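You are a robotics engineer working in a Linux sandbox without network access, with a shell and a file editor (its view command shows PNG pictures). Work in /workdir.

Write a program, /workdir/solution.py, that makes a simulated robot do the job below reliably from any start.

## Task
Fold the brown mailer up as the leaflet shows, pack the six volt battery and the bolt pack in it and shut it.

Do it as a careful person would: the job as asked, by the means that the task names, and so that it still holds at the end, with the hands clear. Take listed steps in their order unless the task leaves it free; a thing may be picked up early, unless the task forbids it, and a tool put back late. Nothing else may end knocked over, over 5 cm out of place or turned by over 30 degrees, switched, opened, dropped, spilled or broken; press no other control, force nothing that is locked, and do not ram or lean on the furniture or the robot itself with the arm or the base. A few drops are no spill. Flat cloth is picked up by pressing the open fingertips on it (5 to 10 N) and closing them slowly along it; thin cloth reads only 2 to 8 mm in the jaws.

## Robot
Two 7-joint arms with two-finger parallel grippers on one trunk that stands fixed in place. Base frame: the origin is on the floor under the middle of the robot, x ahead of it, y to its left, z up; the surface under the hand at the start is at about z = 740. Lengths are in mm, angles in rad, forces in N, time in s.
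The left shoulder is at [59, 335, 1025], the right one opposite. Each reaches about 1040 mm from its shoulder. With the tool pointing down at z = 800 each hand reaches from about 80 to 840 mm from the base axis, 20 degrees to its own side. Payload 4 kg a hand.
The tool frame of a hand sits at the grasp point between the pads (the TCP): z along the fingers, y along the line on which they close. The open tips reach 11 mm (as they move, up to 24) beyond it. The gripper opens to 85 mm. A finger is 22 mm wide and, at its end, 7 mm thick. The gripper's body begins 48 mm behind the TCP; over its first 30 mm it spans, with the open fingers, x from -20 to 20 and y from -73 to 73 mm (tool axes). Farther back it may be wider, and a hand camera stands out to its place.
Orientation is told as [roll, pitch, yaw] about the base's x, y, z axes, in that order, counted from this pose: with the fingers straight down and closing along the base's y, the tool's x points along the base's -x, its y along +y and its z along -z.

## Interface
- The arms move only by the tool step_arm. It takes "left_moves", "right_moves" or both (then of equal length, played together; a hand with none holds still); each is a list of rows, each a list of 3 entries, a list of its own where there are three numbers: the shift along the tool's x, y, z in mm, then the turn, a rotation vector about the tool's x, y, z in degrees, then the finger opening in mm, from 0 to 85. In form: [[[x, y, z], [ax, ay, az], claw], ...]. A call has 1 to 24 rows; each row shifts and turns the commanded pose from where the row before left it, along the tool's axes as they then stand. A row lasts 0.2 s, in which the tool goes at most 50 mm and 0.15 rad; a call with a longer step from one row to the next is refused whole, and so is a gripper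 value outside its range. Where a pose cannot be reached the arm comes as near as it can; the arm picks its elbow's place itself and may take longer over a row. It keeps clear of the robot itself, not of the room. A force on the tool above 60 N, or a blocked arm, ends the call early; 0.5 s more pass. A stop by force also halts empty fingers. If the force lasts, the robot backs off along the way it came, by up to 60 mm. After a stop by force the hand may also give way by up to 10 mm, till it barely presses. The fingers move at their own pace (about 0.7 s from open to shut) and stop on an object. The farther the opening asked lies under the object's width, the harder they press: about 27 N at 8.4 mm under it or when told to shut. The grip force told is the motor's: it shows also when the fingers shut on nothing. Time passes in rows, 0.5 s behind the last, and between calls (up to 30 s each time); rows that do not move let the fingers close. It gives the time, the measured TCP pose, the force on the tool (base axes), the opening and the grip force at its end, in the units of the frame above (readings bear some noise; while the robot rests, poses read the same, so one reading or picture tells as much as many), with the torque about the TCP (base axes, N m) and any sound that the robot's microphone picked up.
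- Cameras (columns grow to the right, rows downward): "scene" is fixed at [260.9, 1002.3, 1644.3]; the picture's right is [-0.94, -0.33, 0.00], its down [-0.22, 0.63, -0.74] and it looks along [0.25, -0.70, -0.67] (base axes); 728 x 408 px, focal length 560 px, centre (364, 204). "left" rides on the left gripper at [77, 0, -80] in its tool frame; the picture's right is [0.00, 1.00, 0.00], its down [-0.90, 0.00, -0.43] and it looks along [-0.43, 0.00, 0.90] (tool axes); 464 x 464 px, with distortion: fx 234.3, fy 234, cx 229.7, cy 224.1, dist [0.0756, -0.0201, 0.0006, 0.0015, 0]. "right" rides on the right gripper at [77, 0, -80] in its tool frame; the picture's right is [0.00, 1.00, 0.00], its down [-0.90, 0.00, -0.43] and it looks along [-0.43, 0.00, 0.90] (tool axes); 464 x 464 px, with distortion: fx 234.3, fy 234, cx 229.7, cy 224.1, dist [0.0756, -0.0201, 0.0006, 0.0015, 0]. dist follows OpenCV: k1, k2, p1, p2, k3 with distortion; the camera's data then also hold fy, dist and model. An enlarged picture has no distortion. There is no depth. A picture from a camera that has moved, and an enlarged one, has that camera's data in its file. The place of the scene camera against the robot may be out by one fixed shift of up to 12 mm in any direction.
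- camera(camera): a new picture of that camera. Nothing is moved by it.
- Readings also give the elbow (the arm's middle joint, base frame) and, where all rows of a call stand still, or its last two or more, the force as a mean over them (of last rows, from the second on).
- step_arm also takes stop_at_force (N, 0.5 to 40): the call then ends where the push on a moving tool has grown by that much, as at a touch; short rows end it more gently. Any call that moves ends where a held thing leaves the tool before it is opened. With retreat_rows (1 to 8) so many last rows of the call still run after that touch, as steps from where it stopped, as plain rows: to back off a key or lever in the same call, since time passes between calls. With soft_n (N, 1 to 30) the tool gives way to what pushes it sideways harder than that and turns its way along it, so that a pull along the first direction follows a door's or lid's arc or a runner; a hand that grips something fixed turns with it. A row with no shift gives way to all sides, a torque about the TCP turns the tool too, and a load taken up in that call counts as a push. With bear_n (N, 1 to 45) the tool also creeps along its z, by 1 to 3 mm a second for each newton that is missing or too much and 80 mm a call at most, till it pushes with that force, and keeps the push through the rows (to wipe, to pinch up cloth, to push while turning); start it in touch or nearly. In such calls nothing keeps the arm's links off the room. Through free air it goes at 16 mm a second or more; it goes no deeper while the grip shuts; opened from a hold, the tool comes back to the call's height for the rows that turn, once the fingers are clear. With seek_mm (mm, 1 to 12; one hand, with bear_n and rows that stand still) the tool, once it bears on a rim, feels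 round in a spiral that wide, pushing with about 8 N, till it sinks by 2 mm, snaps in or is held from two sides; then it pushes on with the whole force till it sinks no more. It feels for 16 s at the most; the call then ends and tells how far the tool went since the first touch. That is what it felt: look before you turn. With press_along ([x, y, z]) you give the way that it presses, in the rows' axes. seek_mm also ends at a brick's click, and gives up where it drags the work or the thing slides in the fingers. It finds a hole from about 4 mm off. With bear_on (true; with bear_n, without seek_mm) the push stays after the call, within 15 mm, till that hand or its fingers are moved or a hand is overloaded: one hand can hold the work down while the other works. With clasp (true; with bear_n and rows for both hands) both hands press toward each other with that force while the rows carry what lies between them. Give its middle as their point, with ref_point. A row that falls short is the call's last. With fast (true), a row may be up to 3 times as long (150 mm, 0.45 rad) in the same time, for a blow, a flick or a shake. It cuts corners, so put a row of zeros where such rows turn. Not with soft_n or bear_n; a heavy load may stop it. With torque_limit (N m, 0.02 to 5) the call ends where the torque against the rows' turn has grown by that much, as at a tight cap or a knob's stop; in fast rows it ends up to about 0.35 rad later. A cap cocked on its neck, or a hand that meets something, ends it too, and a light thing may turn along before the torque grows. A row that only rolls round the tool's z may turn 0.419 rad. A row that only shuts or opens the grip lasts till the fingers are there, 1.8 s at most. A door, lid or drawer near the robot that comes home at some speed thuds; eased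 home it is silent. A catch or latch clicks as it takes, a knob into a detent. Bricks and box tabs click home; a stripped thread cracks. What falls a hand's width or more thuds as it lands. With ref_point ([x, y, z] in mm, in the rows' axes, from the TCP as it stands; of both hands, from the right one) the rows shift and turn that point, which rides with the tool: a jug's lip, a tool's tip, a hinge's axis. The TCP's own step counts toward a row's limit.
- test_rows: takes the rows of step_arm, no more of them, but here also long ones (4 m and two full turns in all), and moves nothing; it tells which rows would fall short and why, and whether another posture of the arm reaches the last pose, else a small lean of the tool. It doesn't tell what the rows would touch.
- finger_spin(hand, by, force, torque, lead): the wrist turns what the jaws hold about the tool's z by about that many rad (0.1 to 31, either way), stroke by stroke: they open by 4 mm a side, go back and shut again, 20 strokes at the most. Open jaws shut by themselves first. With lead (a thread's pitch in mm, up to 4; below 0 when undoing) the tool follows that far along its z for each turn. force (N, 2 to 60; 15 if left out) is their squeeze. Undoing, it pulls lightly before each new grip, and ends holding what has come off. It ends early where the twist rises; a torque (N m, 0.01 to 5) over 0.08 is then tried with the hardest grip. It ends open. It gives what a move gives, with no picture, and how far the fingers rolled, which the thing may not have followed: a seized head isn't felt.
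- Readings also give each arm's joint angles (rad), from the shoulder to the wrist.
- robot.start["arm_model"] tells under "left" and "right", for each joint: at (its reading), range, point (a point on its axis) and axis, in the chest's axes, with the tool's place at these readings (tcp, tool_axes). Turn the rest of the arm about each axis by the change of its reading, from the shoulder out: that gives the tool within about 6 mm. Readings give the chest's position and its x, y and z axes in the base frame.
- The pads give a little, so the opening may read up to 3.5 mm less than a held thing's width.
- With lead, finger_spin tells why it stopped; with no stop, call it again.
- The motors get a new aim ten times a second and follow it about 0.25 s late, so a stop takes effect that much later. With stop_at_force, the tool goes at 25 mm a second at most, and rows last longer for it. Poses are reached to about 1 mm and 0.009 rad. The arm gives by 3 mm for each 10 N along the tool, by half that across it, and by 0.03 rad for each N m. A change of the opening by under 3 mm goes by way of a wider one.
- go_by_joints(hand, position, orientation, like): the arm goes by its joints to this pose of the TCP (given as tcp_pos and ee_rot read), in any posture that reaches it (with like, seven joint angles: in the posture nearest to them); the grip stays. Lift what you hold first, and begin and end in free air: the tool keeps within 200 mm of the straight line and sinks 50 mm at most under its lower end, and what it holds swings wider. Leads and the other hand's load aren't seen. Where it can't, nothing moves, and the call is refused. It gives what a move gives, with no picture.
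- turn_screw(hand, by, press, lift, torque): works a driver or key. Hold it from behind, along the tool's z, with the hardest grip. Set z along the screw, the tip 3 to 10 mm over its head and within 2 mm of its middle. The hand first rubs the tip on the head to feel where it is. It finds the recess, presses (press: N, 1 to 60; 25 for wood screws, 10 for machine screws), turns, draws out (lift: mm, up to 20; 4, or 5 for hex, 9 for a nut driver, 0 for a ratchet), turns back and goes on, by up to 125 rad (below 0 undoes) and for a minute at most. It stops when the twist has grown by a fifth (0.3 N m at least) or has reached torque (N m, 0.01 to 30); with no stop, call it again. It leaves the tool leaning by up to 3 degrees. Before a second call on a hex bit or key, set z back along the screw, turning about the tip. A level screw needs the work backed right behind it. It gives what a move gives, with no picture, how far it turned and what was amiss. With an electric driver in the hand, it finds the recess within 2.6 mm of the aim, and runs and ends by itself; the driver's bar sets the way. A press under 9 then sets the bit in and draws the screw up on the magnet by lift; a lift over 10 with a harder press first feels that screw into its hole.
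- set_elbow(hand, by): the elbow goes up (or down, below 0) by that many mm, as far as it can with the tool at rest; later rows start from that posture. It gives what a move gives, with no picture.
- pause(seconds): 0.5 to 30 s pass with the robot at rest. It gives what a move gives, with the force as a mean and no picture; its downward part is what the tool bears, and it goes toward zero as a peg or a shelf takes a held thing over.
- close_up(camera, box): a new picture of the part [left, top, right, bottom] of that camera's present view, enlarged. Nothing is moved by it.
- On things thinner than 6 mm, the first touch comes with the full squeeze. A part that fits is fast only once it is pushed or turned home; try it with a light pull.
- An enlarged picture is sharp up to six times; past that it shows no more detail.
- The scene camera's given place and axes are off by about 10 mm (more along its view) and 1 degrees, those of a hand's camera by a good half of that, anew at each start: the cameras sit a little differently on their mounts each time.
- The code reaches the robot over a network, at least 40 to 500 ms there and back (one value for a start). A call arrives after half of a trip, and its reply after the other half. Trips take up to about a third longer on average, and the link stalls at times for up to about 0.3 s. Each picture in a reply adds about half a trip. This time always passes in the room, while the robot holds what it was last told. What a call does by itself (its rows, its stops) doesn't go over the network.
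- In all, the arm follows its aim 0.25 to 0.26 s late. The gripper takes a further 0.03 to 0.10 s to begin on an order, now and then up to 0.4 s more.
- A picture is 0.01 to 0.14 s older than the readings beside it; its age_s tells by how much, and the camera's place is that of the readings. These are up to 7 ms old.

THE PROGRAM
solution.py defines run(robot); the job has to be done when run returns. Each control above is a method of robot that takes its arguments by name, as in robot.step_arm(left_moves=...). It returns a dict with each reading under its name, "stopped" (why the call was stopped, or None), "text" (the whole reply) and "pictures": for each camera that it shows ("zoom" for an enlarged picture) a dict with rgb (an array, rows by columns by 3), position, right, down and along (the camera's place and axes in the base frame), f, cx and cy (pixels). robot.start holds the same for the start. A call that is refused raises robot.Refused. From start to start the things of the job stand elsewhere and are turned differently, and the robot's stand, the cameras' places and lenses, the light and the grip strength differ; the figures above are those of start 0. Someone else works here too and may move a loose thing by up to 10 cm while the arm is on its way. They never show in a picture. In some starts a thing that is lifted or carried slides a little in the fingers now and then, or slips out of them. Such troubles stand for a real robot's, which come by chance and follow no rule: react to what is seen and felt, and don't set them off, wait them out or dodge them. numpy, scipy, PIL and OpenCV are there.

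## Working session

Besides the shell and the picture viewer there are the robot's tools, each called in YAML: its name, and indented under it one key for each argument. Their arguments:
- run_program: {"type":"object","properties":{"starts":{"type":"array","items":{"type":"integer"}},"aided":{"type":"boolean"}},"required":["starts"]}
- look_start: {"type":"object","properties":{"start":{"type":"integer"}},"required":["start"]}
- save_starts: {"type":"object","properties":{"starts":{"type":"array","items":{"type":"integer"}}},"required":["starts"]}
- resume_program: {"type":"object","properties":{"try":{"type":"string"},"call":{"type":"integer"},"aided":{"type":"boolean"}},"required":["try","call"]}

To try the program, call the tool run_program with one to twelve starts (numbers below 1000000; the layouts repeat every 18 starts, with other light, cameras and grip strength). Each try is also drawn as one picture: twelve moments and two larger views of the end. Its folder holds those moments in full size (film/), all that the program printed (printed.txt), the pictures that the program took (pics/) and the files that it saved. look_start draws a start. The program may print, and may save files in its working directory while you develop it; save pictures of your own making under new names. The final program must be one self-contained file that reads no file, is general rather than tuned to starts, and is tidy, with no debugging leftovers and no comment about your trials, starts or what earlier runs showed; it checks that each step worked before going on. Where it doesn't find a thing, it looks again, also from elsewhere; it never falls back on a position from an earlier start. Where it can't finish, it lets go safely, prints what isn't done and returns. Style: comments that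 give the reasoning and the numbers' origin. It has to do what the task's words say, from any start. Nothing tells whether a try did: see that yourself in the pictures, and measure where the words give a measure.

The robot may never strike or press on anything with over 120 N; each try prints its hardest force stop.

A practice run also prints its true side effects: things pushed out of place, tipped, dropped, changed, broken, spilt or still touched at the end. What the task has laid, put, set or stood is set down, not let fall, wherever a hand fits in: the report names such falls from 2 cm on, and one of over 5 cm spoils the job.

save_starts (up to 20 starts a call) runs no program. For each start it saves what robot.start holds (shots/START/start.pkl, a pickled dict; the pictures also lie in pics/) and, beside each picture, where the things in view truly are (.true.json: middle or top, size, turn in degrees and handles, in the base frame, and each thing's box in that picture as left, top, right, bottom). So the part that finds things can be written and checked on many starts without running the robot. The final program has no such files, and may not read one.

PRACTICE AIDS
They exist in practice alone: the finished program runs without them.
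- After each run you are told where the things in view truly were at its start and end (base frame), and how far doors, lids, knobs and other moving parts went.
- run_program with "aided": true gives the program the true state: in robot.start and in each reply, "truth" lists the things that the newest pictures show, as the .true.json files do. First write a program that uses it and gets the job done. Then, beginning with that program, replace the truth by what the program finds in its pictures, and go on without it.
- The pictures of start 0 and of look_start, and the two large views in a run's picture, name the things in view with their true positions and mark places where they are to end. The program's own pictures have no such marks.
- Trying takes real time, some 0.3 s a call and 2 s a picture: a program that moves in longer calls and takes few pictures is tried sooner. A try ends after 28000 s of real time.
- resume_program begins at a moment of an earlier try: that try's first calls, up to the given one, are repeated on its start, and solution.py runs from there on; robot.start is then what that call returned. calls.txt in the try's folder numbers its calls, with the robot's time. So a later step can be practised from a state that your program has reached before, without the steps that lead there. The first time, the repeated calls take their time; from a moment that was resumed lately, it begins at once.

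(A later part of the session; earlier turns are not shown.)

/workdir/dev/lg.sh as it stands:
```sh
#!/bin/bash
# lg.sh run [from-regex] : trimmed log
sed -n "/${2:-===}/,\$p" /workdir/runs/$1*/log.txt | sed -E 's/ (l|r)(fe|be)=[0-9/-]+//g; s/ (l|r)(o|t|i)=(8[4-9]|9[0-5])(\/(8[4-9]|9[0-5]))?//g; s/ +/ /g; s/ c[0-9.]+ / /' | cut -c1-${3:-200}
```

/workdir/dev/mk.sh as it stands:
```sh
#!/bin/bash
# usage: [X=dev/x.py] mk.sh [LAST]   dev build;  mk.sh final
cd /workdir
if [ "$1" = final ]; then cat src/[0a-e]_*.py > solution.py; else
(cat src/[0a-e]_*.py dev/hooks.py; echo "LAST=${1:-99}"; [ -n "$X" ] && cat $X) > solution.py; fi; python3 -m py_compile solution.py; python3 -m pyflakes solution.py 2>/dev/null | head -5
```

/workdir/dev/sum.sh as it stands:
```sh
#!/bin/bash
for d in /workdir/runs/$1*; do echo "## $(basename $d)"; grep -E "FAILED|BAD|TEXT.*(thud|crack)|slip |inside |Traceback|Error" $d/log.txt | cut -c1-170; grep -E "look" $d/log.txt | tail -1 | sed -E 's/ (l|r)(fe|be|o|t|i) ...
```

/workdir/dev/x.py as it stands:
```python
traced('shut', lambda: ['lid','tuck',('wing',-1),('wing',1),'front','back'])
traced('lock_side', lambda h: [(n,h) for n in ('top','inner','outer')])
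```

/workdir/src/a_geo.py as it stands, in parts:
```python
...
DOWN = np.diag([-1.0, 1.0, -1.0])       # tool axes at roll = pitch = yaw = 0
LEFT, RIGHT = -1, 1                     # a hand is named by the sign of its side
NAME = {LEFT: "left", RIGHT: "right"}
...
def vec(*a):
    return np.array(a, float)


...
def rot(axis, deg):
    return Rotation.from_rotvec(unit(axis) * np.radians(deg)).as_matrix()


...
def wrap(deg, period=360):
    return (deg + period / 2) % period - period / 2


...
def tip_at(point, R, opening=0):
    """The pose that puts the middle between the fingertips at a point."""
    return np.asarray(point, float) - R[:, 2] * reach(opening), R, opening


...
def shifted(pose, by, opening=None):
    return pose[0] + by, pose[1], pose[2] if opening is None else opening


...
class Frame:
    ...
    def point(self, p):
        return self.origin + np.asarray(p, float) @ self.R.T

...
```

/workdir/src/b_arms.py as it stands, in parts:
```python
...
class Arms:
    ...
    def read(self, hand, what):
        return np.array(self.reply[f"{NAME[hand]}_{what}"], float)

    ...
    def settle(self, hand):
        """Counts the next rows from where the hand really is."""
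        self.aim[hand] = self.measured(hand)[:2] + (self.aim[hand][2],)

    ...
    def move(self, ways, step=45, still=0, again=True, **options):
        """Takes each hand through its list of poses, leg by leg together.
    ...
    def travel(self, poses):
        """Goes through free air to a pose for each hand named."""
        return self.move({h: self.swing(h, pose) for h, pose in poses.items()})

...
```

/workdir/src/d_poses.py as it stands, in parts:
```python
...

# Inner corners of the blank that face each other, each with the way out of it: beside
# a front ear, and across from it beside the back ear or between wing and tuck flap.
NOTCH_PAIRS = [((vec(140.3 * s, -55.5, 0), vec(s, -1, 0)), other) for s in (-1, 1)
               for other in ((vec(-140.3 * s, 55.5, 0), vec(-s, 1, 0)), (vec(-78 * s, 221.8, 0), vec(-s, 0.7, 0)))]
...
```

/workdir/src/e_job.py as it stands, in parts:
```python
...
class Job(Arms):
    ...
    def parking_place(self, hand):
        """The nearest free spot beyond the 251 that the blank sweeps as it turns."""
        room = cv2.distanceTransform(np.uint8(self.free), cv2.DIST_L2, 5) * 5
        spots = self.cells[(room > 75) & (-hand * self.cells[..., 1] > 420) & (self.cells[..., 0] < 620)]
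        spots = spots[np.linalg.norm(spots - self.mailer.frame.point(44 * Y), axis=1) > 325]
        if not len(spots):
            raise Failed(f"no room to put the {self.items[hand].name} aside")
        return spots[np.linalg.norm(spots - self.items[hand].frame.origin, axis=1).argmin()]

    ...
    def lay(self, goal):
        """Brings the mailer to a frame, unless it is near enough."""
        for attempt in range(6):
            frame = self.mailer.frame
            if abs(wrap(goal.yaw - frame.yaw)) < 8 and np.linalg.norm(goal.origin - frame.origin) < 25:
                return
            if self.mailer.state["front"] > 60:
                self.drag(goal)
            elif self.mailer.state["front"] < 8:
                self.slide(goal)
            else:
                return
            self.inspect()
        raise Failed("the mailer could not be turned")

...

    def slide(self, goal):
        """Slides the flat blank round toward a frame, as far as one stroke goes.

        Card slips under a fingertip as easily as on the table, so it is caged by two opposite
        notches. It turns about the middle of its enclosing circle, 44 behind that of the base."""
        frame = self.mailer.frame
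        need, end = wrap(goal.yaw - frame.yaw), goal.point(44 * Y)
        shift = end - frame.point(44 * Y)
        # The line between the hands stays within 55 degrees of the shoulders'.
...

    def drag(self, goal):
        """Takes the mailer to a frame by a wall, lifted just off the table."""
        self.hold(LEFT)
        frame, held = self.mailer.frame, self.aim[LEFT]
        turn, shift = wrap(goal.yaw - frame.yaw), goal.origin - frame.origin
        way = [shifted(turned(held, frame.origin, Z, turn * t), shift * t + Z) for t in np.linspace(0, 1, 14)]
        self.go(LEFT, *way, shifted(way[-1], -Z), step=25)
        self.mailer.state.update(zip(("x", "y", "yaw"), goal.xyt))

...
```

run_program:
  starts: [8,13,14,16,25,33]
  aided: true

```text
start 8: the program ran to its end; ended at 528 s after 387 calls; force stops 0; side effects: none; picture: runs/047_start8/film.png
truly, at the start (base frame, mm): brown mailer middle [535.0, -88.0, 741.0], turned 94.0 degrees; six volt battery middle [382.0, 199.0, 752.0], turned 78.0 degrees; brown mailer inside top [531.0, -88.0, 743.0], turned 94.0 degrees; bolt pack middle [440.0, -371.0, 749.0], turned 16.0 degrees; brown mailer right inner wall middle [520.0, 113.0, 741.0], turned to 0.0 degrees (shut 90.0, open 0.0); brown mailer right wall top middle [523.0, 76.0, 741.0], turned to 0.0 degrees (shut 90.0, open 0.0); brown mailer right outer wall middle [526.0, 39.0, 741.0], turned to -0.0 degrees (shut 90.0, open 0.0); brown mailer right front ear middle [613.0, 32.0, 741.0], turned to -0.0 degrees (shut 90.0, open 0.0); brown mailer right back ear middle [441.0, 19.0, 741.0], turned to 0.0 degrees (shut 90.0, open 0.0); brown mailer right lid wing middle [354.0, 6.0, 741.0], turned to 0.0 degrees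 (shut 90.0, open 0.0); brown mailer front wall middle [623.0, -81.0, 741.0], turned to 0.0 degrees (shut 90.0, open 0.0); leaflet middle [779.0, -35.0, 873.0], turned -79.0 degrees; brown mailer back wall middle [447.0, -95.0, 741.0], turned to -0.0 degrees (shut 90.0, open 0.0); brown mailer left back ear middle [457.0, -208.0, 741.0], turned to 0.0 degrees (shut 90.0, open 0.0); brown mailer left inner wall middle [550.0, -289.0, 741.0], turned to 0.0 degrees (shut 90.0, open 0.0); brown mailer left wall top middle [548.0, -252.0, 741.0], turned to 0.0 degrees (shut 90.0, open 0.0)
truly, at the end (base frame, mm): brown mailer middle [363.0, -29.0, 742.0], turned 151.0 degrees; six volt battery middle [383.0, 424.0, 752.0], turned 20.0 degrees; brown mailer inside top [361.0, -32.0, 743.0], turned 151.0 degrees; bolt pack middle [438.0, -426.0, 749.0], turned 160.0 degrees; brown mailer left lid wing middle [371.0, -233.0, 742.0], turned to 0.0 degrees (shut 90.0, open 0.0); brown mailer tuck flap middle [237.0, -253.0, 742.0], turned to 0.2 degrees (shut 90.0, open 0.0); brown mailer lid middle [277.0, -181.0, 742.0], turned to -0.0 degrees (shut 90.0, open 0.0); brown mailer right front ear middle [306.0, 102.0, 742.0], turned to 0.1 degrees (shut 90.0, open 0.0); brown mailer left back ear middle [420.0, -160.0, 742.0], turned to 0.1 degrees (shut 90.0, open 0.0); brown mailer back wall middle [320.0, -106.0, 742.0], turned to 0.0 degrees (shut 90.0, open 0.0); brown mailer front wall middle [406.0, 47.0, 742.0], turned to 0.0 degrees (shut 90.0, open 0.0); brown mailer right wall top middle [219.0, 52.0, 742.0], turned to -0.0 degrees (shut 90.0, open 0.0); brown mailer right inner wall middle [187.0, 70.0, 742.0], turned to 0.0 degrees (shut 90.0, open 0.0); brown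 mailer right outer wall middle [252.0, 34.0, 742.0], turned to 0.1 degrees (shut 90.0, open 0.0); brown mailer right lid wing middle [184.0, -128.0, 742.0], turned to 0.2 degrees (shut 90.0, open 0.0); brown mailer left outer wall middle [474.0, -92.0, 742.0], turned to 0.0 degrees (shut 90.0, open 0.0)
truly, parts that move: brown mailer right inner wall turns from 90 (shut) to 0 (open) degrees: 0 at the start, 0 to 0.1 on the way, 0 at the end; brown mailer right wall top turns from 90 (shut) to 0 (open) degrees: 0 at the start, 0 to 0 on the way, -0 at the end; brown mailer right outer wall turns from 90 (shut) to 0 (open) degrees: -0 at the start, -0 to 0.1 on the way, 0.1 at the end; brown mailer right front ear turns from 90 (shut) to 0 (open) degrees: -0 at the start, -0 to 0.1 on the way, 0.1 at the end; brown mailer right back ear turns from 90 (shut) to 0 (open) degrees: 0 at the start, 0 to 0.1 on the way, 0.1 at the end; brown mailer right lid wing turns from 90 (shut) to 0 (open) degrees: 0 at the start, 0 to 0.2 on the way, 0.2 at the end; brown mailer front wall turns from 90 (shut) to 0 (open) degrees: 0 at the start, 0 to 0 on the way, 0 at the end; brown mailer back wall turns from 90 (shut) to 0 (open) degrees: -0 at the start, -0 to -0 on the way, 0 at the end
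folding the front wall: the mailer could not be turned
folding the front wall: the mailer could not be turned
folding the front wall: the mailer could not be turned
folding the front wall: the mailer could not be turned
folding the front wall: the mailer could not be turned
Not done: folding the front wall, folding the back wall, folding the right ears, folding the left ears, locking the left side, locking the right side, packing the battery, packing the bolt pack, folding the left wing, folding the right wing, shutting the lid.

start 13: the program ran to its end; ended at 790 s after 445 calls; force stops 0; side effects: none; picture: runs/047_start13/film.png
truly, at the start (base frame, mm): brown mailer middle [509.0, -38.0, 741.0], turned -27.0 degrees; six volt battery middle [420.0, 260.0, 752.0], turned 86.0 degrees; brown mailer inside top [511.0, -35.0, 743.0], turned -27.0 degrees; bolt pack middle [681.0, -382.0, 749.0], turned 10.0 degrees; brown mailer right front ear middle [572.0, -167.0, 741.0], turned to -0.0 degrees (shut 90.0, open 0.0); brown mailer front wall middle [470.0, -116.0, 741.0], turned to 0.0 degrees (shut 90.0, open 0.0); brown mailer left back ear middle [447.0, 90.0, 741.0], turned to 0.0 degrees (shut 90.0, open 0.0); brown mailer left lid wing middle [492.0, 166.0, 741.0], turned to 0.0 degrees (shut 90.0, open 0.0); brown mailer left outer wall middle [396.0, 19.0, 741.0], turned to -0.0 degrees (shut 90.0, open 0.0); brown mailer left wall top middle [362.0, 36.0, 741.0], turned to 0.0 degrees (shut 90.0, open 0.0); brown mailer back wall middle [549.0, 40.0, 741.0], turned to -0.0 degrees (shut 90.0, open 0.0); brown mailer left inner wall middle [329.0, 53.0, 741.0], turned to 0.0 degrees (shut 90.0, open 0.0); brown mailer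 lid middle [588.0, 118.0, 741.0], turned to -0.0 degrees (shut 90.0, open 0.0); brown mailer right outer wall middle [623.0, -96.0, 741.0], turned to -0.0 degrees (shut 90.0, open 0.0); brown mailer right wall top middle [656.0, -113.0, 741.0], turned to 0.0 degrees (shut 90.0, open 0.0); brown mailer left front ear middle [369.0, -64.0, 741.0], turned to -0.0 degrees (shut 90.0, open 0.0)
truly, at the end (base frame, mm): brown mailer middle [489.0, -12.0, 741.0], turned -88.0 degrees; brown mailer right wall top middle [491.0, -102.0, 809.0], turned to 90.4 degrees (shut 90.0, open 0.0); brown mailer left wall top middle [486.0, 78.0, 809.0], turned to 92.2 degrees (shut 90.0, open 0.0); brown mailer right outer wall middle [491.0, -105.0, 776.0], turned to 89.6 degrees (shut 90.0, open 0.0); brown mailer left outer wall middle [486.0, 81.0, 776.0], turned to 89.6 degrees (shut 90.0, open 0.0); brown mailer right front ear middle [460.0, -103.0, 775.0], turned to 90.0 degrees (shut 90.0, open 0.0); brown mailer right inner wall middle [491.0, -98.0, 776.0], turned to 89.0 degrees (shut 90.0, open 0.0); brown mailer left inner wall middle [486.0, 74.0, 776.0], turned to 87.2 degrees (shut 90.0, open 0.0); brown mailer left front ear middle [455.0, 77.0, 775.0], turned to 89.5 degrees (shut 90.0, open 0.0); brown mailer left lid wing middle [488.0, 69.0, 782.0], turned to 93.3 degrees (shut 90.0, open 0.0); brown mailer lid middle [489.0, -12.0, 807.0], turned to 91.3 degrees (shut 90.0, open 0.0); brown mailer tuck flap middle [437.0, -13.0, 774.0], turned to 88.3 degrees (shut 90.0, open 0.0); brown mailer front wall middle [433.0, -14.0, 775.0], turned to 88.1 degrees (shut 90.0, open 0.0); brown mailer back wall middle [542.0, -10.0, 776.0], turned to 91.1 degrees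 (shut 90.0, open 0.0); leaflet middle [887.0, -45.0, 873.0], turned -94.0 degrees
truly, parts that move: brown mailer right front ear turns from 90 (shut) to 0 (open) degrees: -0 at the start, -22.6 to 159.9 on the way, 90 at the end; brown mailer front wall turns from 90 (shut) to 0 (open) degrees: 0 at the start, 0 to 144.7 on the way, 88.1 at the end; brown mailer left back ear turns from 90 (shut) to 0 (open) degrees: 0 at the start, -44 to 158.2 on the way, 89.5 at the end; brown mailer left lid wing turns from 90 (shut) to 0 (open) degrees: 0 at the start, 0 to 160.6 on the way, 93.3 at the end; brown mailer left outer wall turns from 90 (shut) to 0 (open) degrees: -0 at the start, -2.9 to 90.4 on the way, 89.6 at the end; brown mailer left wall top turns from 90 (shut) to 0 (open) degrees: 0 at the start, -0.9 to 98.7 on the way, 92.2 at the end; brown mailer back wall turns from 90 (shut) to 0 (open) degrees: -0 at the start, -0.4 to 152 on the way, 91.1 at the end; brown mailer left inner wall turns from 90 (shut) to 0 (open) degrees: 0 at the start, 0 to 110 on the way, 87.2 at the end
The mailer is folded, packed and shut.

start 14: the program ran to its end; ended at 792 s after 490 calls; force stops 0; side effects: none; picture: runs/047_start14/film.png
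truly, at the start (base frame, mm): brown mailer middle [422.0, 74.0, 741.0], turned -173.0 degrees; six volt battery middle [314.0, 368.0, 752.0], turned 53.0 degrees; brown mailer inside top [422.0, 70.0, 743.0], turned -173.0 degrees; bolt pack middle [382.0, -329.0, 749.0], turned -57.0 degrees; brown mailer left lid wing middle [549.0, -86.0, 741.0], turned to 0.0 degrees (shut 90.0, open 0.0); brown mailer left front ear middle [525.0, 174.0, 741.0], turned to -0.0 degrees (shut 90.0, open 0.0); brown mailer lid middle [443.0, -99.0, 741.0], turned to -0.0 degrees (shut 90.0, open 0.0); brown mailer tuck flap middle [452.0, -181.0, 741.0], turned to -0.0 degrees (shut 90.0, open 0.0); brown mailer front wall middle [411.0, 161.0, 741.0], turned to 0.0 degrees (shut 90.0, open 0.0); brown mailer left back ear middle [545.0, 2.0, 741.0], turned to 0.0 degrees (shut 90.0, open 0.0); brown mailer back wall middle [432.0, -13.0, 741.0], turned to -0.0 degrees (shut 90.0, open 0.0); brown mailer left outer wall middle [548.0, 89.0, 741.0], turned to -0.0 degrees (shut 90.0, open 0.0); brown mailer left wall top middle [585.0, 94.0, 741.0], turned to 0.0 degrees (shut 90.0, open 0.0); brown mailer right lid wing middle [336.0, -112.0, 741.0], turned to 0.0 degrees (shut 90.0, open 0.0); brown mailer left inner wall middle [622.0, 98.0, 741.0], turned to 0.0 degrees (shut 90.0, open 0.0); brown mailer right front ear middle [298.0, 147.0, 741.0], turned to -0.0 degrees (shut 90.0, open 0.0)
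truly, at the end (base frame, mm): brown mailer middle [456.0, -11.0, 741.0], turned -88.0 degrees; brown mailer left wall top middle [453.0, 79.0, 809.0], turned to 91.6 degrees (shut 90.0, open 0.0); brown mailer right wall top middle [459.0, -101.0, 809.0], turned to 92.1 degrees (shut 90.0, open 0.0); brown mailer left outer wall middle [453.0, 82.0, 776.0], turned to 89.6 degrees (shut 90.0, open 0.0); brown mailer right outer wall middle [459.0, -105.0, 776.0], turned to 89.6 degrees (shut 90.0, open 0.0); brown mailer left inner wall middle [453.0, 75.0, 776.0], turned to 87.8 degrees (shut 90.0, open 0.0); brown mailer right front ear middle [428.0, -102.0, 774.0], turned to 90.0 degrees (shut 90.0, open 0.0); brown mailer left lid wing middle [455.0, 70.0, 782.0], turned to 91.9 degrees (shut 90.0, open 0.0); brown mailer right inner wall middle [459.0, -98.0, 776.0], turned to 87.3 degrees (shut 90.0, open 0.0); brown mailer lid middle [456.0, -11.0, 807.0], turned to 91.3 degrees (shut 90.0, open 0.0); brown mailer back wall middle [509.0, -10.0, 776.0], turned to 91.1 degrees (shut 90.0, open 0.0); brown mailer tuck flap middle [405.0, -13.0, 774.0], turned to 88.3 degrees (shut 90.0, open 0.0); brown mailer front wall middle [402.0, -13.0, 775.0], turned to 89.1 degrees (shut 90.0, open 0.0); leaflet middle [761.0, 90.0, 873.0], turned -95.0 degrees; masking tape middle [810.0, -390.0, 752.0], turned -78.0 degrees
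truly, parts that move: brown mailer left lid wing turns from 90 (shut) to 0 (open) degrees: 0 at the start, 0 to 158.8 on the way, 91.9 at the end; brown mailer left front ear turns from 90 (shut) to 0 (open) degrees: -0 at the start, -26.3 to 157.7 on the way, 89.5 at the end; brown mailer lid turns from 90 (shut) to 0 (open) degrees: -0 at the start, -4.3 to 91.4 on the way, 91.3 at the end; brown mailer tuck flap turns from 90 (shut) to 0 (open) degrees: -0 at the start, -0 to 116.4 on the way, 88.3 at the end; brown mailer front wall turns from 90 (shut) to 0 (open) degrees: 0 at the start, 0 to 146.1 on the way, 89.1 at the end; brown mailer left back ear turns from 90 (shut) to 0 (open) degrees: 0 at the start, -37.9 to 157.3 on the way, 89.5 at the end; brown mailer back wall turns from 90 (shut) to 0 (open) degrees: -0 at the start, -0.3 to 150.5 on the way, 91.1 at the end; brown mailer left outer wall turns from 90 (shut) to 0 (open) degrees: -0 at the start, -3.9 to 90.4 on the way, 89.6 at the end
locking the left side: the finger did not get under the side
packing the battery: the battery did not reach the floor of the box
The mailer is folded, packed and shut.

start 16: the program ran to its end; ended at 754 s after 439 calls; force stops 0; side effects: none; picture: runs/047_start16/film.png
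truly, at the start (base frame, mm): brown mailer middle [631.0, -3.0, 741.0], turned 59.0 degrees; six volt battery middle [450.0, 389.0, 752.0], turned -122.0 degrees; brown mailer inside top [627.0, -1.0, 743.0], turned 59.0 degrees; bolt pack middle [654.0, -236.0, 749.0], turned 133.0 degrees; brown mailer right lid wing middle [536.0, 178.0, 741.0], turned to 0.0 degrees (shut 90.0, open 0.0); brown mailer left inner wall middle [528.0, -177.0, 741.0], turned to 0.0 degrees (shut 90.0, open 0.0); brown mailer left wall top middle [546.0, -145.0, 741.0], turned to 0.0 degrees (shut 90.0, open 0.0); brown mailer tuck flap middle [410.0, 128.0, 741.0], turned to -0.0 degrees (shut 90.0, open 0.0); brown mailer left outer wall middle [566.0, -113.0, 741.0], turned to -0.0 degrees (shut 90.0, open 0.0); brown mailer lid middle [481.0, 86.0, 741.0], turned to -0.0 degrees (shut 90.0, open 0.0); brown mailer left back ear middle [498.0, -57.0, 741.0], turned to 0.0 degrees (shut 90.0, open 0.0); brown mailer right back ear middle [615.0, 139.0, 741.0], turned to 0.0 degrees (shut 90.0, open 0.0); brown mailer left front ear middle [647.0, -146.0, 741.0], turned to -0.0 degrees (shut 90.0, open 0.0); brown mailer back wall middle [555.0, 42.0, 741.0], turned to -0.0 degrees (shut 90.0, open 0.0); brown mailer left lid wing middle [426.0, -6.0, 741.0], turned to 0.0 degrees (shut 90.0, open 0.0); brown mailer right wall top middle [715.0, 138.0, 741.0], turned to 0.0 degrees (shut 90.0, open 0.0)
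truly, at the end (base frame, mm): brown mailer middle [485.0, -5.0, 741.0], turned -90.0 degrees; brown mailer left wall top middle [484.0, 86.0, 810.0], turned to 87.4 degrees (shut 90.0, open 0.0); brown mailer right wall top middle [486.0, -95.0, 809.0], turned to 92.0 degrees (shut 90.0, open 0.0); brown mailer left outer wall middle [484.0, 89.0, 776.0], turned to 89.6 degrees (shut 90.0, open 0.0); brown mailer right outer wall middle [486.0, -98.0, 776.0], turned to 89.6 degrees (shut 90.0, open 0.0); brown mailer left inner wall middle [484.0, 82.0, 776.0], turned to 92.0 degrees (shut 90.0, open 0.0); brown mailer right inner wall middle [486.0, -91.0, 776.0], turned to 87.4 degrees (shut 90.0, open 0.0); brown mailer right lid wing middle [487.0, -86.0, 782.0], turned to 92.1 degrees (shut 90.0, open 0.0); brown mailer lid middle [485.0, -5.0, 807.0], turned to 91.3 degrees (shut 90.0, open 0.0); brown mailer tuck flap middle [434.0, -5.0, 774.0], turned to 88.3 degrees (shut 90.0, open 0.0); brown mailer front wall middle [431.0, -5.0, 775.0], turned to 89.1 degrees (shut 90.0, open 0.0); brown mailer back wall middle [539.0, -4.0, 776.0], turned to 91.1 degrees (shut 90.0, open 0.0)
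truly, parts that move: brown mailer right lid wing turns from 90 (shut) to 0 (open) degrees: 0 at the start, 0 to 159.7 on the way, 92.1 at the end; brown mailer left inner wall turns from 90 (shut) to 0 (open) degrees: 0 at the start, 0 to 109.2 on the way, 92 at the end; brown mailer left wall top turns from 90 (shut) to 0 (open) degrees: 0 at the start, -0.9 to 96.5 on the way, 87.4 at the end; brown mailer tuck flap turns from 90 (shut) to 0 (open) degrees: -0 at the start, -0 to 113.9 on the way, 88.3 at the end; brown mailer left outer wall turns from 90 (shut) to 0 (open) degrees: -0 at the start, -2.8 to 90.4 on the way, 89.6 at the end; brown mailer lid turns from 90 (shut) to 0 (open) degrees: -0 at the start, -3.5 to 91.4 on the way, 91.3 at the end; brown mailer left back ear turns from 90 (shut) to 0 (open) degrees: 0 at the start, -36.6 to 158.2 on the way, 89.5 at the end; brown mailer right back ear turns from 90 (shut) to 0 (open) degrees: 0 at the start, -36.6 to 154.3 on the way, 89.5 at the end
The mailer is folded, packed and shut.

start 25: the program ran to its end; ended at 716 s after 439 calls; force stops 0; side effects: none; picture: runs/047_start25/film.png
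truly, at the start (base frame, mm): brown mailer middle [475.0, 137.0, 741.0], turned 49.0 degrees; six volt battery middle [343.0, 402.0, 752.0], turned -35.0 degrees; brown mailer inside top [472.0, 140.0, 743.0], turned 49.0 degrees; bolt pack middle [468.0, -246.0, 749.0], turned 30.0 degrees; brown mailer left front ear middle [465.0, -6.0, 741.0], turned to -0.0 degrees (shut 90.0, open 0.0); brown mailer left inner wall middle [343.0, -15.0, 741.0], turned to 0.0 degrees (shut 90.0, open 0.0); brown mailer left wall top middle [367.0, 13.0, 741.0], turned to 0.0 degrees (shut 90.0, open 0.0); brown mailer right back ear middle [485.0, 280.0, 741.0], turned to 0.0 degrees (shut 90.0, open 0.0); brown mailer right lid wing middle [414.0, 332.0, 741.0], turned to 0.0 degrees (shut 90.0, open 0.0); brown mailer left outer wall middle [391.0, 41.0, 741.0], turned to -0.0 degrees (shut 90.0, open 0.0); brown mailer back wall middle [409.0, 195.0, 741.0], turned to -0.0 degrees (shut 90.0, open 0.0); brown mailer lid middle [344.0, 252.0, 741.0], turned to -0.0 degrees (shut 90.0, open 0.0); brown mailer right outer wall middle [559.0, 233.0, 741.0], turned to -0.0 degrees (shut 90.0, open 0.0); brown mailer right wall top middle [583.0, 261.0, 741.0], turned to 0.0 degrees (shut 90.0, open 0.0); brown mailer right inner wall middle [608.0, 289.0, 741.0], turned to 0.0 degrees (shut 90.0, open 0.0); brown mailer front wall middle [541.0, 79.0, 741.0], turned to 0.0 degrees (shut 90.0, open 0.0)
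truly, at the end (base frame, mm): brown mailer middle [479.0, 0.0, 741.0], turned -91.0 degrees; brown mailer left wall top middle [481.0, 90.0, 810.0], turned to 90.2 degrees (shut 90.0, open 0.0); brown mailer right wall top middle [478.0, -90.0, 809.0], turned to 92.5 degrees (shut 90.0, open 0.0); brown mailer left outer wall middle [481.0, 94.0, 776.0], turned to 89.6 degrees (shut 90.0, open 0.0); brown mailer right outer wall middle [478.0, -93.0, 776.0], turned to 89.6 degrees (shut 90.0, open 0.0); brown mailer left inner wall middle [480.0, 86.0, 776.0], turned to 89.2 degrees (shut 90.0, open 0.0); brown mailer left lid wing middle [482.0, 81.0, 782.0], turned to 92.9 degrees (shut 90.0, open 0.0); brown mailer right front ear middle [447.0, -89.0, 774.0], turned to 90.0 degrees (shut 90.0, open 0.0); brown mailer right inner wall middle [478.0, -86.0, 776.0], turned to 86.9 degrees (shut 90.0, open 0.0); brown mailer right lid wing middle [479.0, -80.0, 782.0], turned to 93.5 degrees (shut 90.0, open 0.0); brown mailer lid middle [479.0, 0.0, 807.0], turned to 91.3 degrees (shut 90.0, open 0.0); brown mailer tuck flap middle [428.0, 1.0, 774.0], turned to 88.3 degrees (shut 90.0, open 0.0); brown mailer front wall middle [425.0, 1.0, 775.0], turned to 89.2 degrees (shut 90.0, open 0.0); brown mailer back wall middle [532.0, -1.0, 776.0], turned to 91.1 degrees (shut 90.0, open 0.0); leaflet middle [816.0, -65.0, 873.0], turned -104.0 degrees; masking tape middle [860.0, -440.0, 752.0], turned -78.0 degrees
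truly, parts that move: brown mailer left front ear turns from 90 (shut) to 0 (open) degrees: -0 at the start, -27.9 to 158.8 on the way, 89.5 at the end; brown mailer left inner wall turns from 90 (shut) to 0 (open) degrees: 0 at the start, -0.1 to 109.3 on the way, 89.2 at the end; brown mailer left wall top turns from 90 (shut) to 0 (open) degrees: 0 at the start, -0.9 to 99.1 on the way, 90.2 at the end; brown mailer right back ear turns from 90 (shut) to 0 (open) degrees: 0 at the start, -43.2 to 155.2 on the way, 90 at the end; brown mailer right lid wing turns from 90 (shut) to 0 (open) degrees: 0 at the start, -0.1 to 162.7 on the way, 93.5 at the end; brown mailer left outer wall turns from 90 (shut) to 0 (open) degrees: -0 at the start, -3.9 to 90.4 on the way, 89.6 at the end; brown mailer back wall turns from 90 (shut) to 0 (open) degrees: -0 at the start, -0.4 to 151.8 on the way, 91.1 at the end; brown mailer lid turns from 90 (shut) to 0 (open) degrees: -0 at the start, -5.9 to 91.4 on the way, 91.3 at the end
The mailer is folded, packed and shut.

start 33: the program ran to its end; ended at 725 s after 441 calls; force stops 0; side effects: none; picture: runs/047_start33/film.png
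truly, at the start (base frame, mm): brown mailer middle [485.0, 98.0, 741.0], turned -164.0 degrees; six volt battery middle [531.0, 325.0, 752.0], turned 2.0 degrees; brown mailer inside top [486.0, 94.0, 743.0], turned -164.0 degrees; bolt pack middle [579.0, -325.0, 749.0], turned -10.0 degrees; brown mailer front wall middle [460.0, 182.0, 741.0], turned to 0.0 degrees (shut 90.0, open 0.0); brown mailer left front ear middle [570.0, 212.0, 741.0], turned to -0.0 degrees (shut 90.0, open 0.0); brown mailer tuck flap middle [557.0, -149.0, 741.0], turned to -0.0 degrees (shut 90.0, open 0.0); brown mailer lid middle [533.0, -70.0, 741.0], turned to -0.0 degrees (shut 90.0, open 0.0); brown mailer right lid wing middle [430.0, -100.0, 741.0], turned to 0.0 degrees (shut 90.0, open 0.0); brown mailer right front ear middle [351.0, 149.0, 741.0], turned to -0.0 degrees (shut 90.0, open 0.0); brown mailer left outer wall middle [607.0, 133.0, 741.0], turned to -0.0 degrees (shut 90.0, open 0.0); brown mailer left wall top middle [643.0, 144.0, 741.0], turned to 0.0 degrees (shut 90.0, open 0.0); brown mailer left lid wing middle [636.0, -40.0, 741.0], turned to 0.0 degrees (shut 90.0, open 0.0); brown mailer back wall middle [509.0, 13.0, 741.0], turned to -0.0 degrees (shut 90.0, open 0.0); brown mailer left inner wall middle [678.0, 154.0, 741.0], turned to 0.0 degrees (shut 90.0, open 0.0); brown mailer right outer wall middle [362.0, 62.0, 741.0], turned to -0.0 degrees (shut 90.0, open 0.0)
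truly, at the end (base frame, mm): brown mailer middle [491.0, -10.0, 741.0], turned -86.0 degrees; brown mailer right wall top middle [497.0, -99.0, 809.0], turned to 92.6 degrees (shut 90.0, open 0.0); brown mailer left wall top middle [484.0, 80.0, 810.0], turned to 89.6 degrees (shut 90.0, open 0.0); brown mailer right outer wall middle [498.0, -103.0, 776.0], turned to 89.6 degrees (shut 90.0, open 0.0); brown mailer left outer wall middle [484.0, 84.0, 776.0], turned to 89.6 degrees (shut 90.0, open 0.0); brown mailer right front ear middle [466.0, -101.0, 775.0], turned to 90.0 degrees (shut 90.0, open 0.0); brown mailer right inner wall middle [497.0, -96.0, 776.0], turned to 86.8 degrees (shut 90.0, open 0.0); brown mailer left inner wall middle [485.0, 77.0, 776.0], turned to 89.8 degrees (shut 90.0, open 0.0); brown mailer left front ear middle [453.0, 78.0, 775.0], turned to 89.5 degrees (shut 90.0, open 0.0); brown mailer right lid wing middle [498.0, -89.0, 782.0], turned to 95.3 degrees (shut 90.0, open 0.0); brown mailer left lid wing middle [487.0, 69.0, 782.0], turned to 97.1 degrees (shut 90.0, open 0.0); brown mailer lid middle [491.0, -10.0, 807.0], turned to 91.3 degrees (shut 90.0, open 0.0); brown mailer tuck flap middle [440.0, -13.0, 774.0], turned to 88.3 degrees (shut 90.0, open 0.0); brown mailer back wall middle [544.0, -6.0, 776.0], turned to 91.1 degrees (shut 90.0, open 0.0); brown mailer front wall middle [436.0, -13.0, 775.0], turned to 87.9 degrees (shut 90.0, open 0.0); leaflet middle [846.0, 110.0, 873.0], turned -77.0 degrees
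truly, parts that move: brown mailer front wall turns from 90 (shut) to 0 (open) degrees: 0 at the start, 0 to 145.8 on the way, 87.9 at the end; brown mailer left front ear turns from 90 (shut) to 0 (open) degrees: -0 at the start, -25.7 to 160.2 on the way, 89.5 at the end; brown mailer tuck flap turns from 90 (shut) to 0 (open) degrees: -0 at the start, -2.2 to 114.7 on the way, 88.3 at the end; brown mailer lid turns from 90 (shut) to 0 (open) degrees: -0 at the start, -4 to 91.4 on the way, 91.3 at the end; brown mailer right lid wing turns from 90 (shut) to 0 (open) degrees: 0 at the start, 0 to 164 on the way, 95.3 at the end; brown mailer right front ear turns from 90 (shut) to 0 (open) degrees: -0 at the start, -25.7 to 162.4 on the way, 90 at the end; brown mailer left outer wall turns from 90 (shut) to 0 (open) degrees: -0 at the start, -3 to 90.4 on the way, 89.6 at the end; brown mailer left wall top turns from 90 (shut) to 0 (open) degrees: 0 at the start, -0.8 to 98.7 on the way, 89.6 at the end
The mailer is folded, packed and shut.
```

```bash
cd /workdir && dev/lg.sh 047_start8 '=== 3' 130 | grep -v "let_go\|\. inspect" | head -24; echo; dev/sum.sh 047 | grep -v "look\|could not be turned" | cut -c1-150
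```

```text
[39 59s] === 3 folding the front wall
[45 65s] look inspect mf0.000 [535.3 -88.9 94.2] err[ 0.2 -0.8 -0.1] tilt0
[46 68s] . slide l F[1.4 0.4 1.1] g0.0 tip[159.6 -74.7 93.5] r F[-0.1 0.3 0.1] g0.1 tip[-98.2 236.5 91.5] 
[47 69s] . slide l F[-0.1 0.4 0. ] g0.0 tip[158.1 -75.8 2.7] r F[ 0.4 0.8 -0.8] g0.1 tip[-96.8 234.9 5.3] 
[48 72s] . slide l F[-0.6 0.3 3. ] g0.0 tip[157.8 -76. -0. ] r F[-0.6 -0.5 2.9] g0.1 tip[-96.7 234.5 -0.2] 
[49 77s] . slide l F[0.4 0.5 3.9] g0.0 tip[245.1 259.8 -0. ] r F[ 1.1 0.2 -0.9] g0.1 tip[-103.5 93.9 -0. ] 
[50 78s] . slide l F[1.4 1.8 3.5] g0.0 tip[223.4 282.5 -0.1] r F[-2.7 -1.7 5.6] g0.1 tip[-93.7 61.1 -0. ] 
[51 80s] . slide l F[ 0.4 0.7 -0.4] g0.0 tip[222.1 282. 198.8] r F[ 0.1 -0.4 -0.6] g0.1 tip[-96.7 63.7 198. ] 
[56 85s] look inspect mf0.001 [362.8 -30.4 150.5] err[ 0.2 -0.4 -0.2] tilt0
[57 91s] . slide l F[-0.1 -0.3 0.3] g0.0 tip[160.8 -72.5 88. ] r F[-0.8 0. 0.7] g0.2 tip[-95.5 234.3 90.8] 
[58 92s] . slide l F[-0.5 0.4 -1. ] g0.0 tip[157.2 -77. 5.8] r F[ 0.6 -0.5 -0.5] g0.2 tip[-97.8 234.1 3.5] 
[59 93s] . slide l F[-0.1 0. 0.3] g0.0 tip[157.2 -77.1 6. ] r F[-0.9 0.2 -0.8] g0.2 tip[-98. 234.5 2.6] 
[60 94s] . slide l F[ 0.5 0.4 -0.3] g0.0 tip[157.3 -77.1 5.9] r F[-1.6 0.1 0.6] g0.2 tip[-90.4 230.8 1.8] 
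[61 96s] . slide l F[ 0.5 0.5 -0.2] g0.0 tip[155.2 -75.4 203.8] r F[-0.9 0.1 -0.2] g0.2 tip[-91.7 231.6 200.6] 
[66 100s] look inspect mf0.001 [362.8 -30.4 150.5] err[ 0.2 -0.4 -0.2] tilt0
[67 104s] . slide l F[-1.2 -0.9 1. ] g0.0 tip[158. -77.6 89. ] r F[-0.4 0.2 0. ] g0.1 tip[-98.3 233.5 91.5] 
[68 106s] . slide l F[ 0.2 0. -0.5] g0.0 tip[158.9 -73.7 24. ] r F[-0.6 0.2 0.4] g0.1 tip[-96.8 237. 2.9] 
[69 106s] . slide l F[-0.2 0.3 0.3] g0.0 tip[158.5 -76.1 15. ] r F[0.3 0.6 0.1] g0.1 tip[-97.1 234.9 4.1] 
[70 109s] . slide l F[-0.5 -0.5 0.3] g0.0 tip[157.2 -76. 8.8] r F[-0.9 -0.1 3.2] g0.1 tip[-96.4 235.4 -0.2] 
[71 110s] . slide l F[ 0.7 -0.4 0.2] g0.0 tip[155.8 -76.6 9.4] r F[ 0.9 -1.6 2.9] g0.1 tip[-91.6 231.1 -0.1] 
[72 112s] . slide l F[0.5 0. 0.1] g0.0 tip[156.5 -75. 209. ] r F[ 0.3 -0.1 0. ] g0.1 tip[-92.3 230.7 198.8] 
[77 115s] look inspect mf0.001 [362.9 -30.4 150.5] err[ 0.2 -0.6 -0.2] tilt0
[78 120s] . slide l F[ 0. 0.3 -0.5] g0.2 tip[157.5 -74.9 92.2] r F[ 0.5 0.9 -0.6] g0.0 tip[-98. 234.5 91.3] 
[79 122s] . slide l F[0. 0.1 0.5] g0.2 tip[159. -77.2 4.2] r F[ 0. -0.2 0.6] g0.0 tip[-96.8 236.5 4.3] 

## 047_start13
[314 550s] slip [0.3 1.3] (array([-0.1, -0.8,  6.4]), 0)
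[319 561s]   . lies_inside l F[-0.2 -0.6 -0.2] g85.3 tip[-23.2  40.2 260.6] 
[324 564s] inside True [-22.5   4.2   0. ] -90 mf0.00 (array([-23.9,   3.8,  15. ]), 0.0, 0)
[337 577s] slip [-0.7  0.3] (array([0.3, 0. , 2.9]), 0)
[342 591s]   . lies_inside r F[0.3 0.  0.9] g85.1 tip[ 26.7  39.7 260.7] 
[347 594s] inside True [36.6  5.3  0. ] 89 mf0.01 (array([42. ,  9.4, 12. ]), -180.0, 0)
## 047_start14
[210 378s] FAILED locking the left side Failed('the finger did not get under the side') 
[334 540s] slip [-1.8  1.3] (array([ 0.1, -2.2, -6.3]), 0)
[336 547s] FAILED packing the battery Failed('the battery did not reach the floor of the box') 
[358 566s] slip [-0.6  0.6] (array([ 0.1, -0.9,  5.4]), 0)
[363 577s]   . lies_inside l F[-0.4 -0.8 -0.5] g85.3 tip[-27.8  42.4 261. ] 
[368 579s] inside True [-23.8   2.7   0. ] 90 mf0.00 (array([-26.2,   3.6,  15. ]), 1.0, 0)
[381 593s] slip [-0.5  0.2] (array([-0.4, -0.1,  2.6]), 0)
[386 604s]   . lies_inside r F[-0.1  0.6  0.6] g84.8 tip[ 23.8  37.4 259.3] 
[391 606s] inside True [40.5  9.1  0. ] -88 mf0.02 (array([43.9,  7.8, 12. ]), 1.0, 0)
## 047_start16
[307 520s] slip [ 3.5 -2.5] (array([ 0.5, -0.9,  6.2]), 0)
[312 532s]   . lies_inside l F[ 0.5 -0.1  0. ] g85.2 tip[-25.3  37.9 258.3] 
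[317 534s] inside True [-27.9   3.6   0. ] 89 mf0.00 (array([-24.8,   4.4,  15. ]), 179.0, 0)
[330 547s] slip [-0.3  0.6] (array([-0. , -0.5,  1.6]), 0)
[335 558s]   . lies_inside r F[ 0.   0.6 -0.5] g85.0 tip[ 25.2  40.4 258.1] 
[340 560s] inside True [42.5  6.   0. ] 90 mf0.02 (array([46.4,  9.7, 12. ]), 179.0, 0)
## 047_start25
[308 499s] slip [ 2.8 -0.4] (array([-0.1,  1.2,  6.3]), 0)
[313 509s]   . lies_inside l F[ 0.6  0.4 -0.2] g85.2 tip[-27.4  41.1 260.7] 
[318 511s] inside True [-30.   4.   0.] -90 mf0.00 (array([-28.5,   3. ,  15. ]), 180.0, 0)
[331 523s] slip [0.8 0.1] (array([-0.8,  1. ,  2. ]), 0)
[336 534s]   . lies_inside r F[-0.1 -0.2  0. ] g85.3 tip[ 26.4  41.7 261.9] 
[341 536s] inside True [37.3 12.7  0. ] -89 mf0.02 (array([42.3,  9. , 12. ]), 180.0, 0)
## 047_start33
[310 497s] slip [-1.7  0.7] (array([-0.1, -2.5,  5. ]), 0)
[315 508s]   . lies_inside l F[ 0.2 -0.4 -0.5] g85.1 tip[-25.   38.  261.3] 
[320 510s] inside True [-24.1   3.9   0. ] 90 mf0.00 (array([-26.4,   3.1,  15. ]), 2.0, 0)
[333 522s] slip [-0.6  0.3] (array([ 0.2, -1.4,  3.9]), 0)
[338 534s]   . lies_inside r F[-0.5  0.2  1. ] g85.3 tip[ 24.3  42.6 259.3] 
[343 536s] inside True [43.   9.5  0. ] -90 mf0.01 (array([38.7,  5.7, 12. ]), 3.0, 0)
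## 047_start8
```

```bash
cd /workdir && python3 - <<'E'
p='src/e_job.py'; s=open(p).read()
def rep(a,b):
    global s
    assert s.count(a)==1,(s.count(a),a); s=s.replace(a,b)
old=s[s.index('    def slide(self'):s.index('    def drag(self')]
rep(old,'''    def stroke(self, goal):
        """The best way to slide the flat blank toward a frame: its notches, turn and centre at the end.

        Card slips under a fingertip as easily as on the table, so it is caged by two opposite notches."""
        frame, strokes = self.mailer.frame, []
        for pair, aside in product(NOTCH_PAIRS, (0, -35, 35, -70, 70)):
            notches = dict(zip((RIGHT, LEFT), sorted(pair, key=lambda notch: frame.point(notch[0])[1])))
            line = frame.R @ (notches[LEFT][0] - notches[RIGHT][0])
            slant = np.degrees(np.arctan2(-line[0], line[1]))
            # The line between the hands stays within 55 degrees of the shoulders'.
            if abs(slant) < 55:
                turn = np.clip(wrap(goal.yaw - frame.yaw), -55 - slant, 55 - slant)
                end = goal.point(CENTRE) + aside * Y
                # A hand that points down works freely from 320 to 690 off its shoulder.
                spans = [np.linalg.norm(tip[:2] - (59, -h * 335)) for h, (corner, way) in notches.items()
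                         for tip in (frame.point(corner + 19 * way),
                                     end + rot(Z, frame.yaw + turn) @ (corner + 13 * way - CENTRE))]
                strain = sum(max(0, 320 - span, 5 * (span - 690)) for span in spans)
                strokes.append((abs(turn) - abs(slant) / 100 - abs(aside) / 20 - strain, notches, turn, end))
        return max(strokes, key=lambda stroke: stroke[0])[1:]

    def slide(self, goal):
        frame, (notches, turn, end) = self.mailer.frame, self.stroke(goal)

        def tips(clear):
            return {h: frame.point(corner + clear * way) for h, (corner, way) in notches.items()}

        R = {h: rot(Z, -h * 20) @ DOWN for h in NAME}
        self.travel({h: tip_at(p + 90 * Z, R[h]) for h, p in tips(19).items()})
        self.move({h: [tip_at(p + 4 * Z, R[h])] for h, p in tips(19).items()})
        # 6 N bends the arm by 2 mm, which keeps the tips from riding up on the card.
        self.move({h: [self.aim[h]] for h in NAME}, still=8, bear_n=6)
        # A tip's corners reach 13.3 from its middle.
        ways = {}
        for h, p in tips(13).items():
            caged = vec(*p[:2], self.aim[h][0][2])
            arc = [end + rot(Z, a) @ (caged - frame.point(CENTRE))
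                   for a in np.linspace(0, turn, int(abs(turn) / 5) + 2)]
            ways[h] = [(point, R[h], 0) for point in [caged] + arc]
        self.move(ways, step=12, bear_n=6)
        for h in NAME:
            self.settle(h)
        self.move({h: [shifted(self.aim[h], 200 * Z)] for h in NAME})
        place = end - rot(Z, frame.yaw + turn) @ CENTRE
        self.mailer.state.update(x=place[0], y=place[1], yaw=frame.yaw + turn)

''')
rep('''            if abs(wrap(goal.yaw - frame.yaw)) < 8 and np.linalg.norm(goal.origin - frame.origin) < 25:''',
    '''            if np.all(abs(wrap(goal.xyt - frame.xyt, vec(9e9, 9e9, 360))) < (25, 85, 8)):''')
rep('''            if np.all(abs(wrap(goal.xyt - frame.xyt, vec(9e9, 9e9, 360))) < (25, 85, 8)):''',
    '''            x, y, yaw = goal.xyt - frame.xyt
            if abs(x) < 25 and abs(y) < 85 and abs(wrap(yaw)) < 8:''')
rep('self.mailer.frame.point(44 * Y), axis=1) > 325]','self.mailer.frame.point(CENTRE), axis=1) > 325]')
open(p,'w').write(s)
p='src/d_poses.py'; s=open(p).read()
rep('''# Inner corners of the blank that face''','''CENTRE = 44 * Y                         # of the circle round the flat blank, whose radius is 251
# Inner corners of the blank that face''')
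open(p,'w').write(s)
E
dev/mk.sh 3; grep -B8 -A3 "did not get under" runs/047_start14/log.txt | sed -E 's/ (l|r)(fe|be)=[0-9/-]+//g; s/ +/ /g' | cut -c1-170 | head -14; grep "look raise_side" runs/04[67]*/log.txt | grep -oE " [lr]o=[0-9]+/[0-9]+" | grep -v "=9\|=8" | tr -d '\n'
```

```text
[201 370s] . right_back_wall l F[ 0.5 -0.4 -0.2] g0.0 tip[-120.8 59.6 140.7] 
[202 371s] . right_back_wall l F[-0.8 -0.1 0.2] g0.0 tip[-203.1 -2.3 147.6] 
[203 373s] . raise_side l F[0.4 0.6 1. ] g0.0 tip[-252.2 0.2 13.6] 
[204 374s] . raise_side r F[-0.4 0.1 -0.5] g4.9 tip[ 62.3 -55.6 39.4] 
[205 375s] . raise_side l F[-0.4 0.2 -0.3] g0.0 tip[-212.1 1.4 11.9] 
[206 376s] . raise_side l F[0.1 0.5 0.6] g0.0 tip[-208.3 -0.9 41.2] r F[-1.6 -3.7 10.4] g2.9 tip[ 54. -54.3 38.7] 
[207 378s] . bear r F[-1.6 -3.6 12.6] g2.9 tip[ 54. -54.4 38.7] 
[210 378s] look raise_side mf0.000 c0.4 [434.4 -3.3 -89.8] err[ 0.4 -0.2 0.2] tilt0 F=91/90 B=84/84
[210 378s] FAILED locking the left side Failed('the finger did not get under the side') 
[211 380s] . let_go l F[-0.7 0.5 0.1] g0.0 tip[-282.7 -2.7 146.8] 
[212 382s] . grip r F[0.9 0. 0.2] g34.6 tip[ 53.6 -56.1 34.2] 
[213 383s] . let_go r F[-0.5 0.3 0.2] g34.6 tip[ 83.4 -57.1 141.1] 
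 lo=22/18 ro=20/17 lo=27/18 ro=29/17 lo=19/17 ro=21/17 lo=22/18 ro=25/17 lo=24/18 ro=20/14 lo=19/18 ro=19/16 lo=26/18 ro=25/17 lo=17/19 ro=19/17 lo=19/19 ro=19/17 lo=19/18 ro=20/15
```

```bash
cd /workdir && dev/mk.sh
```

```text
(no output)
```

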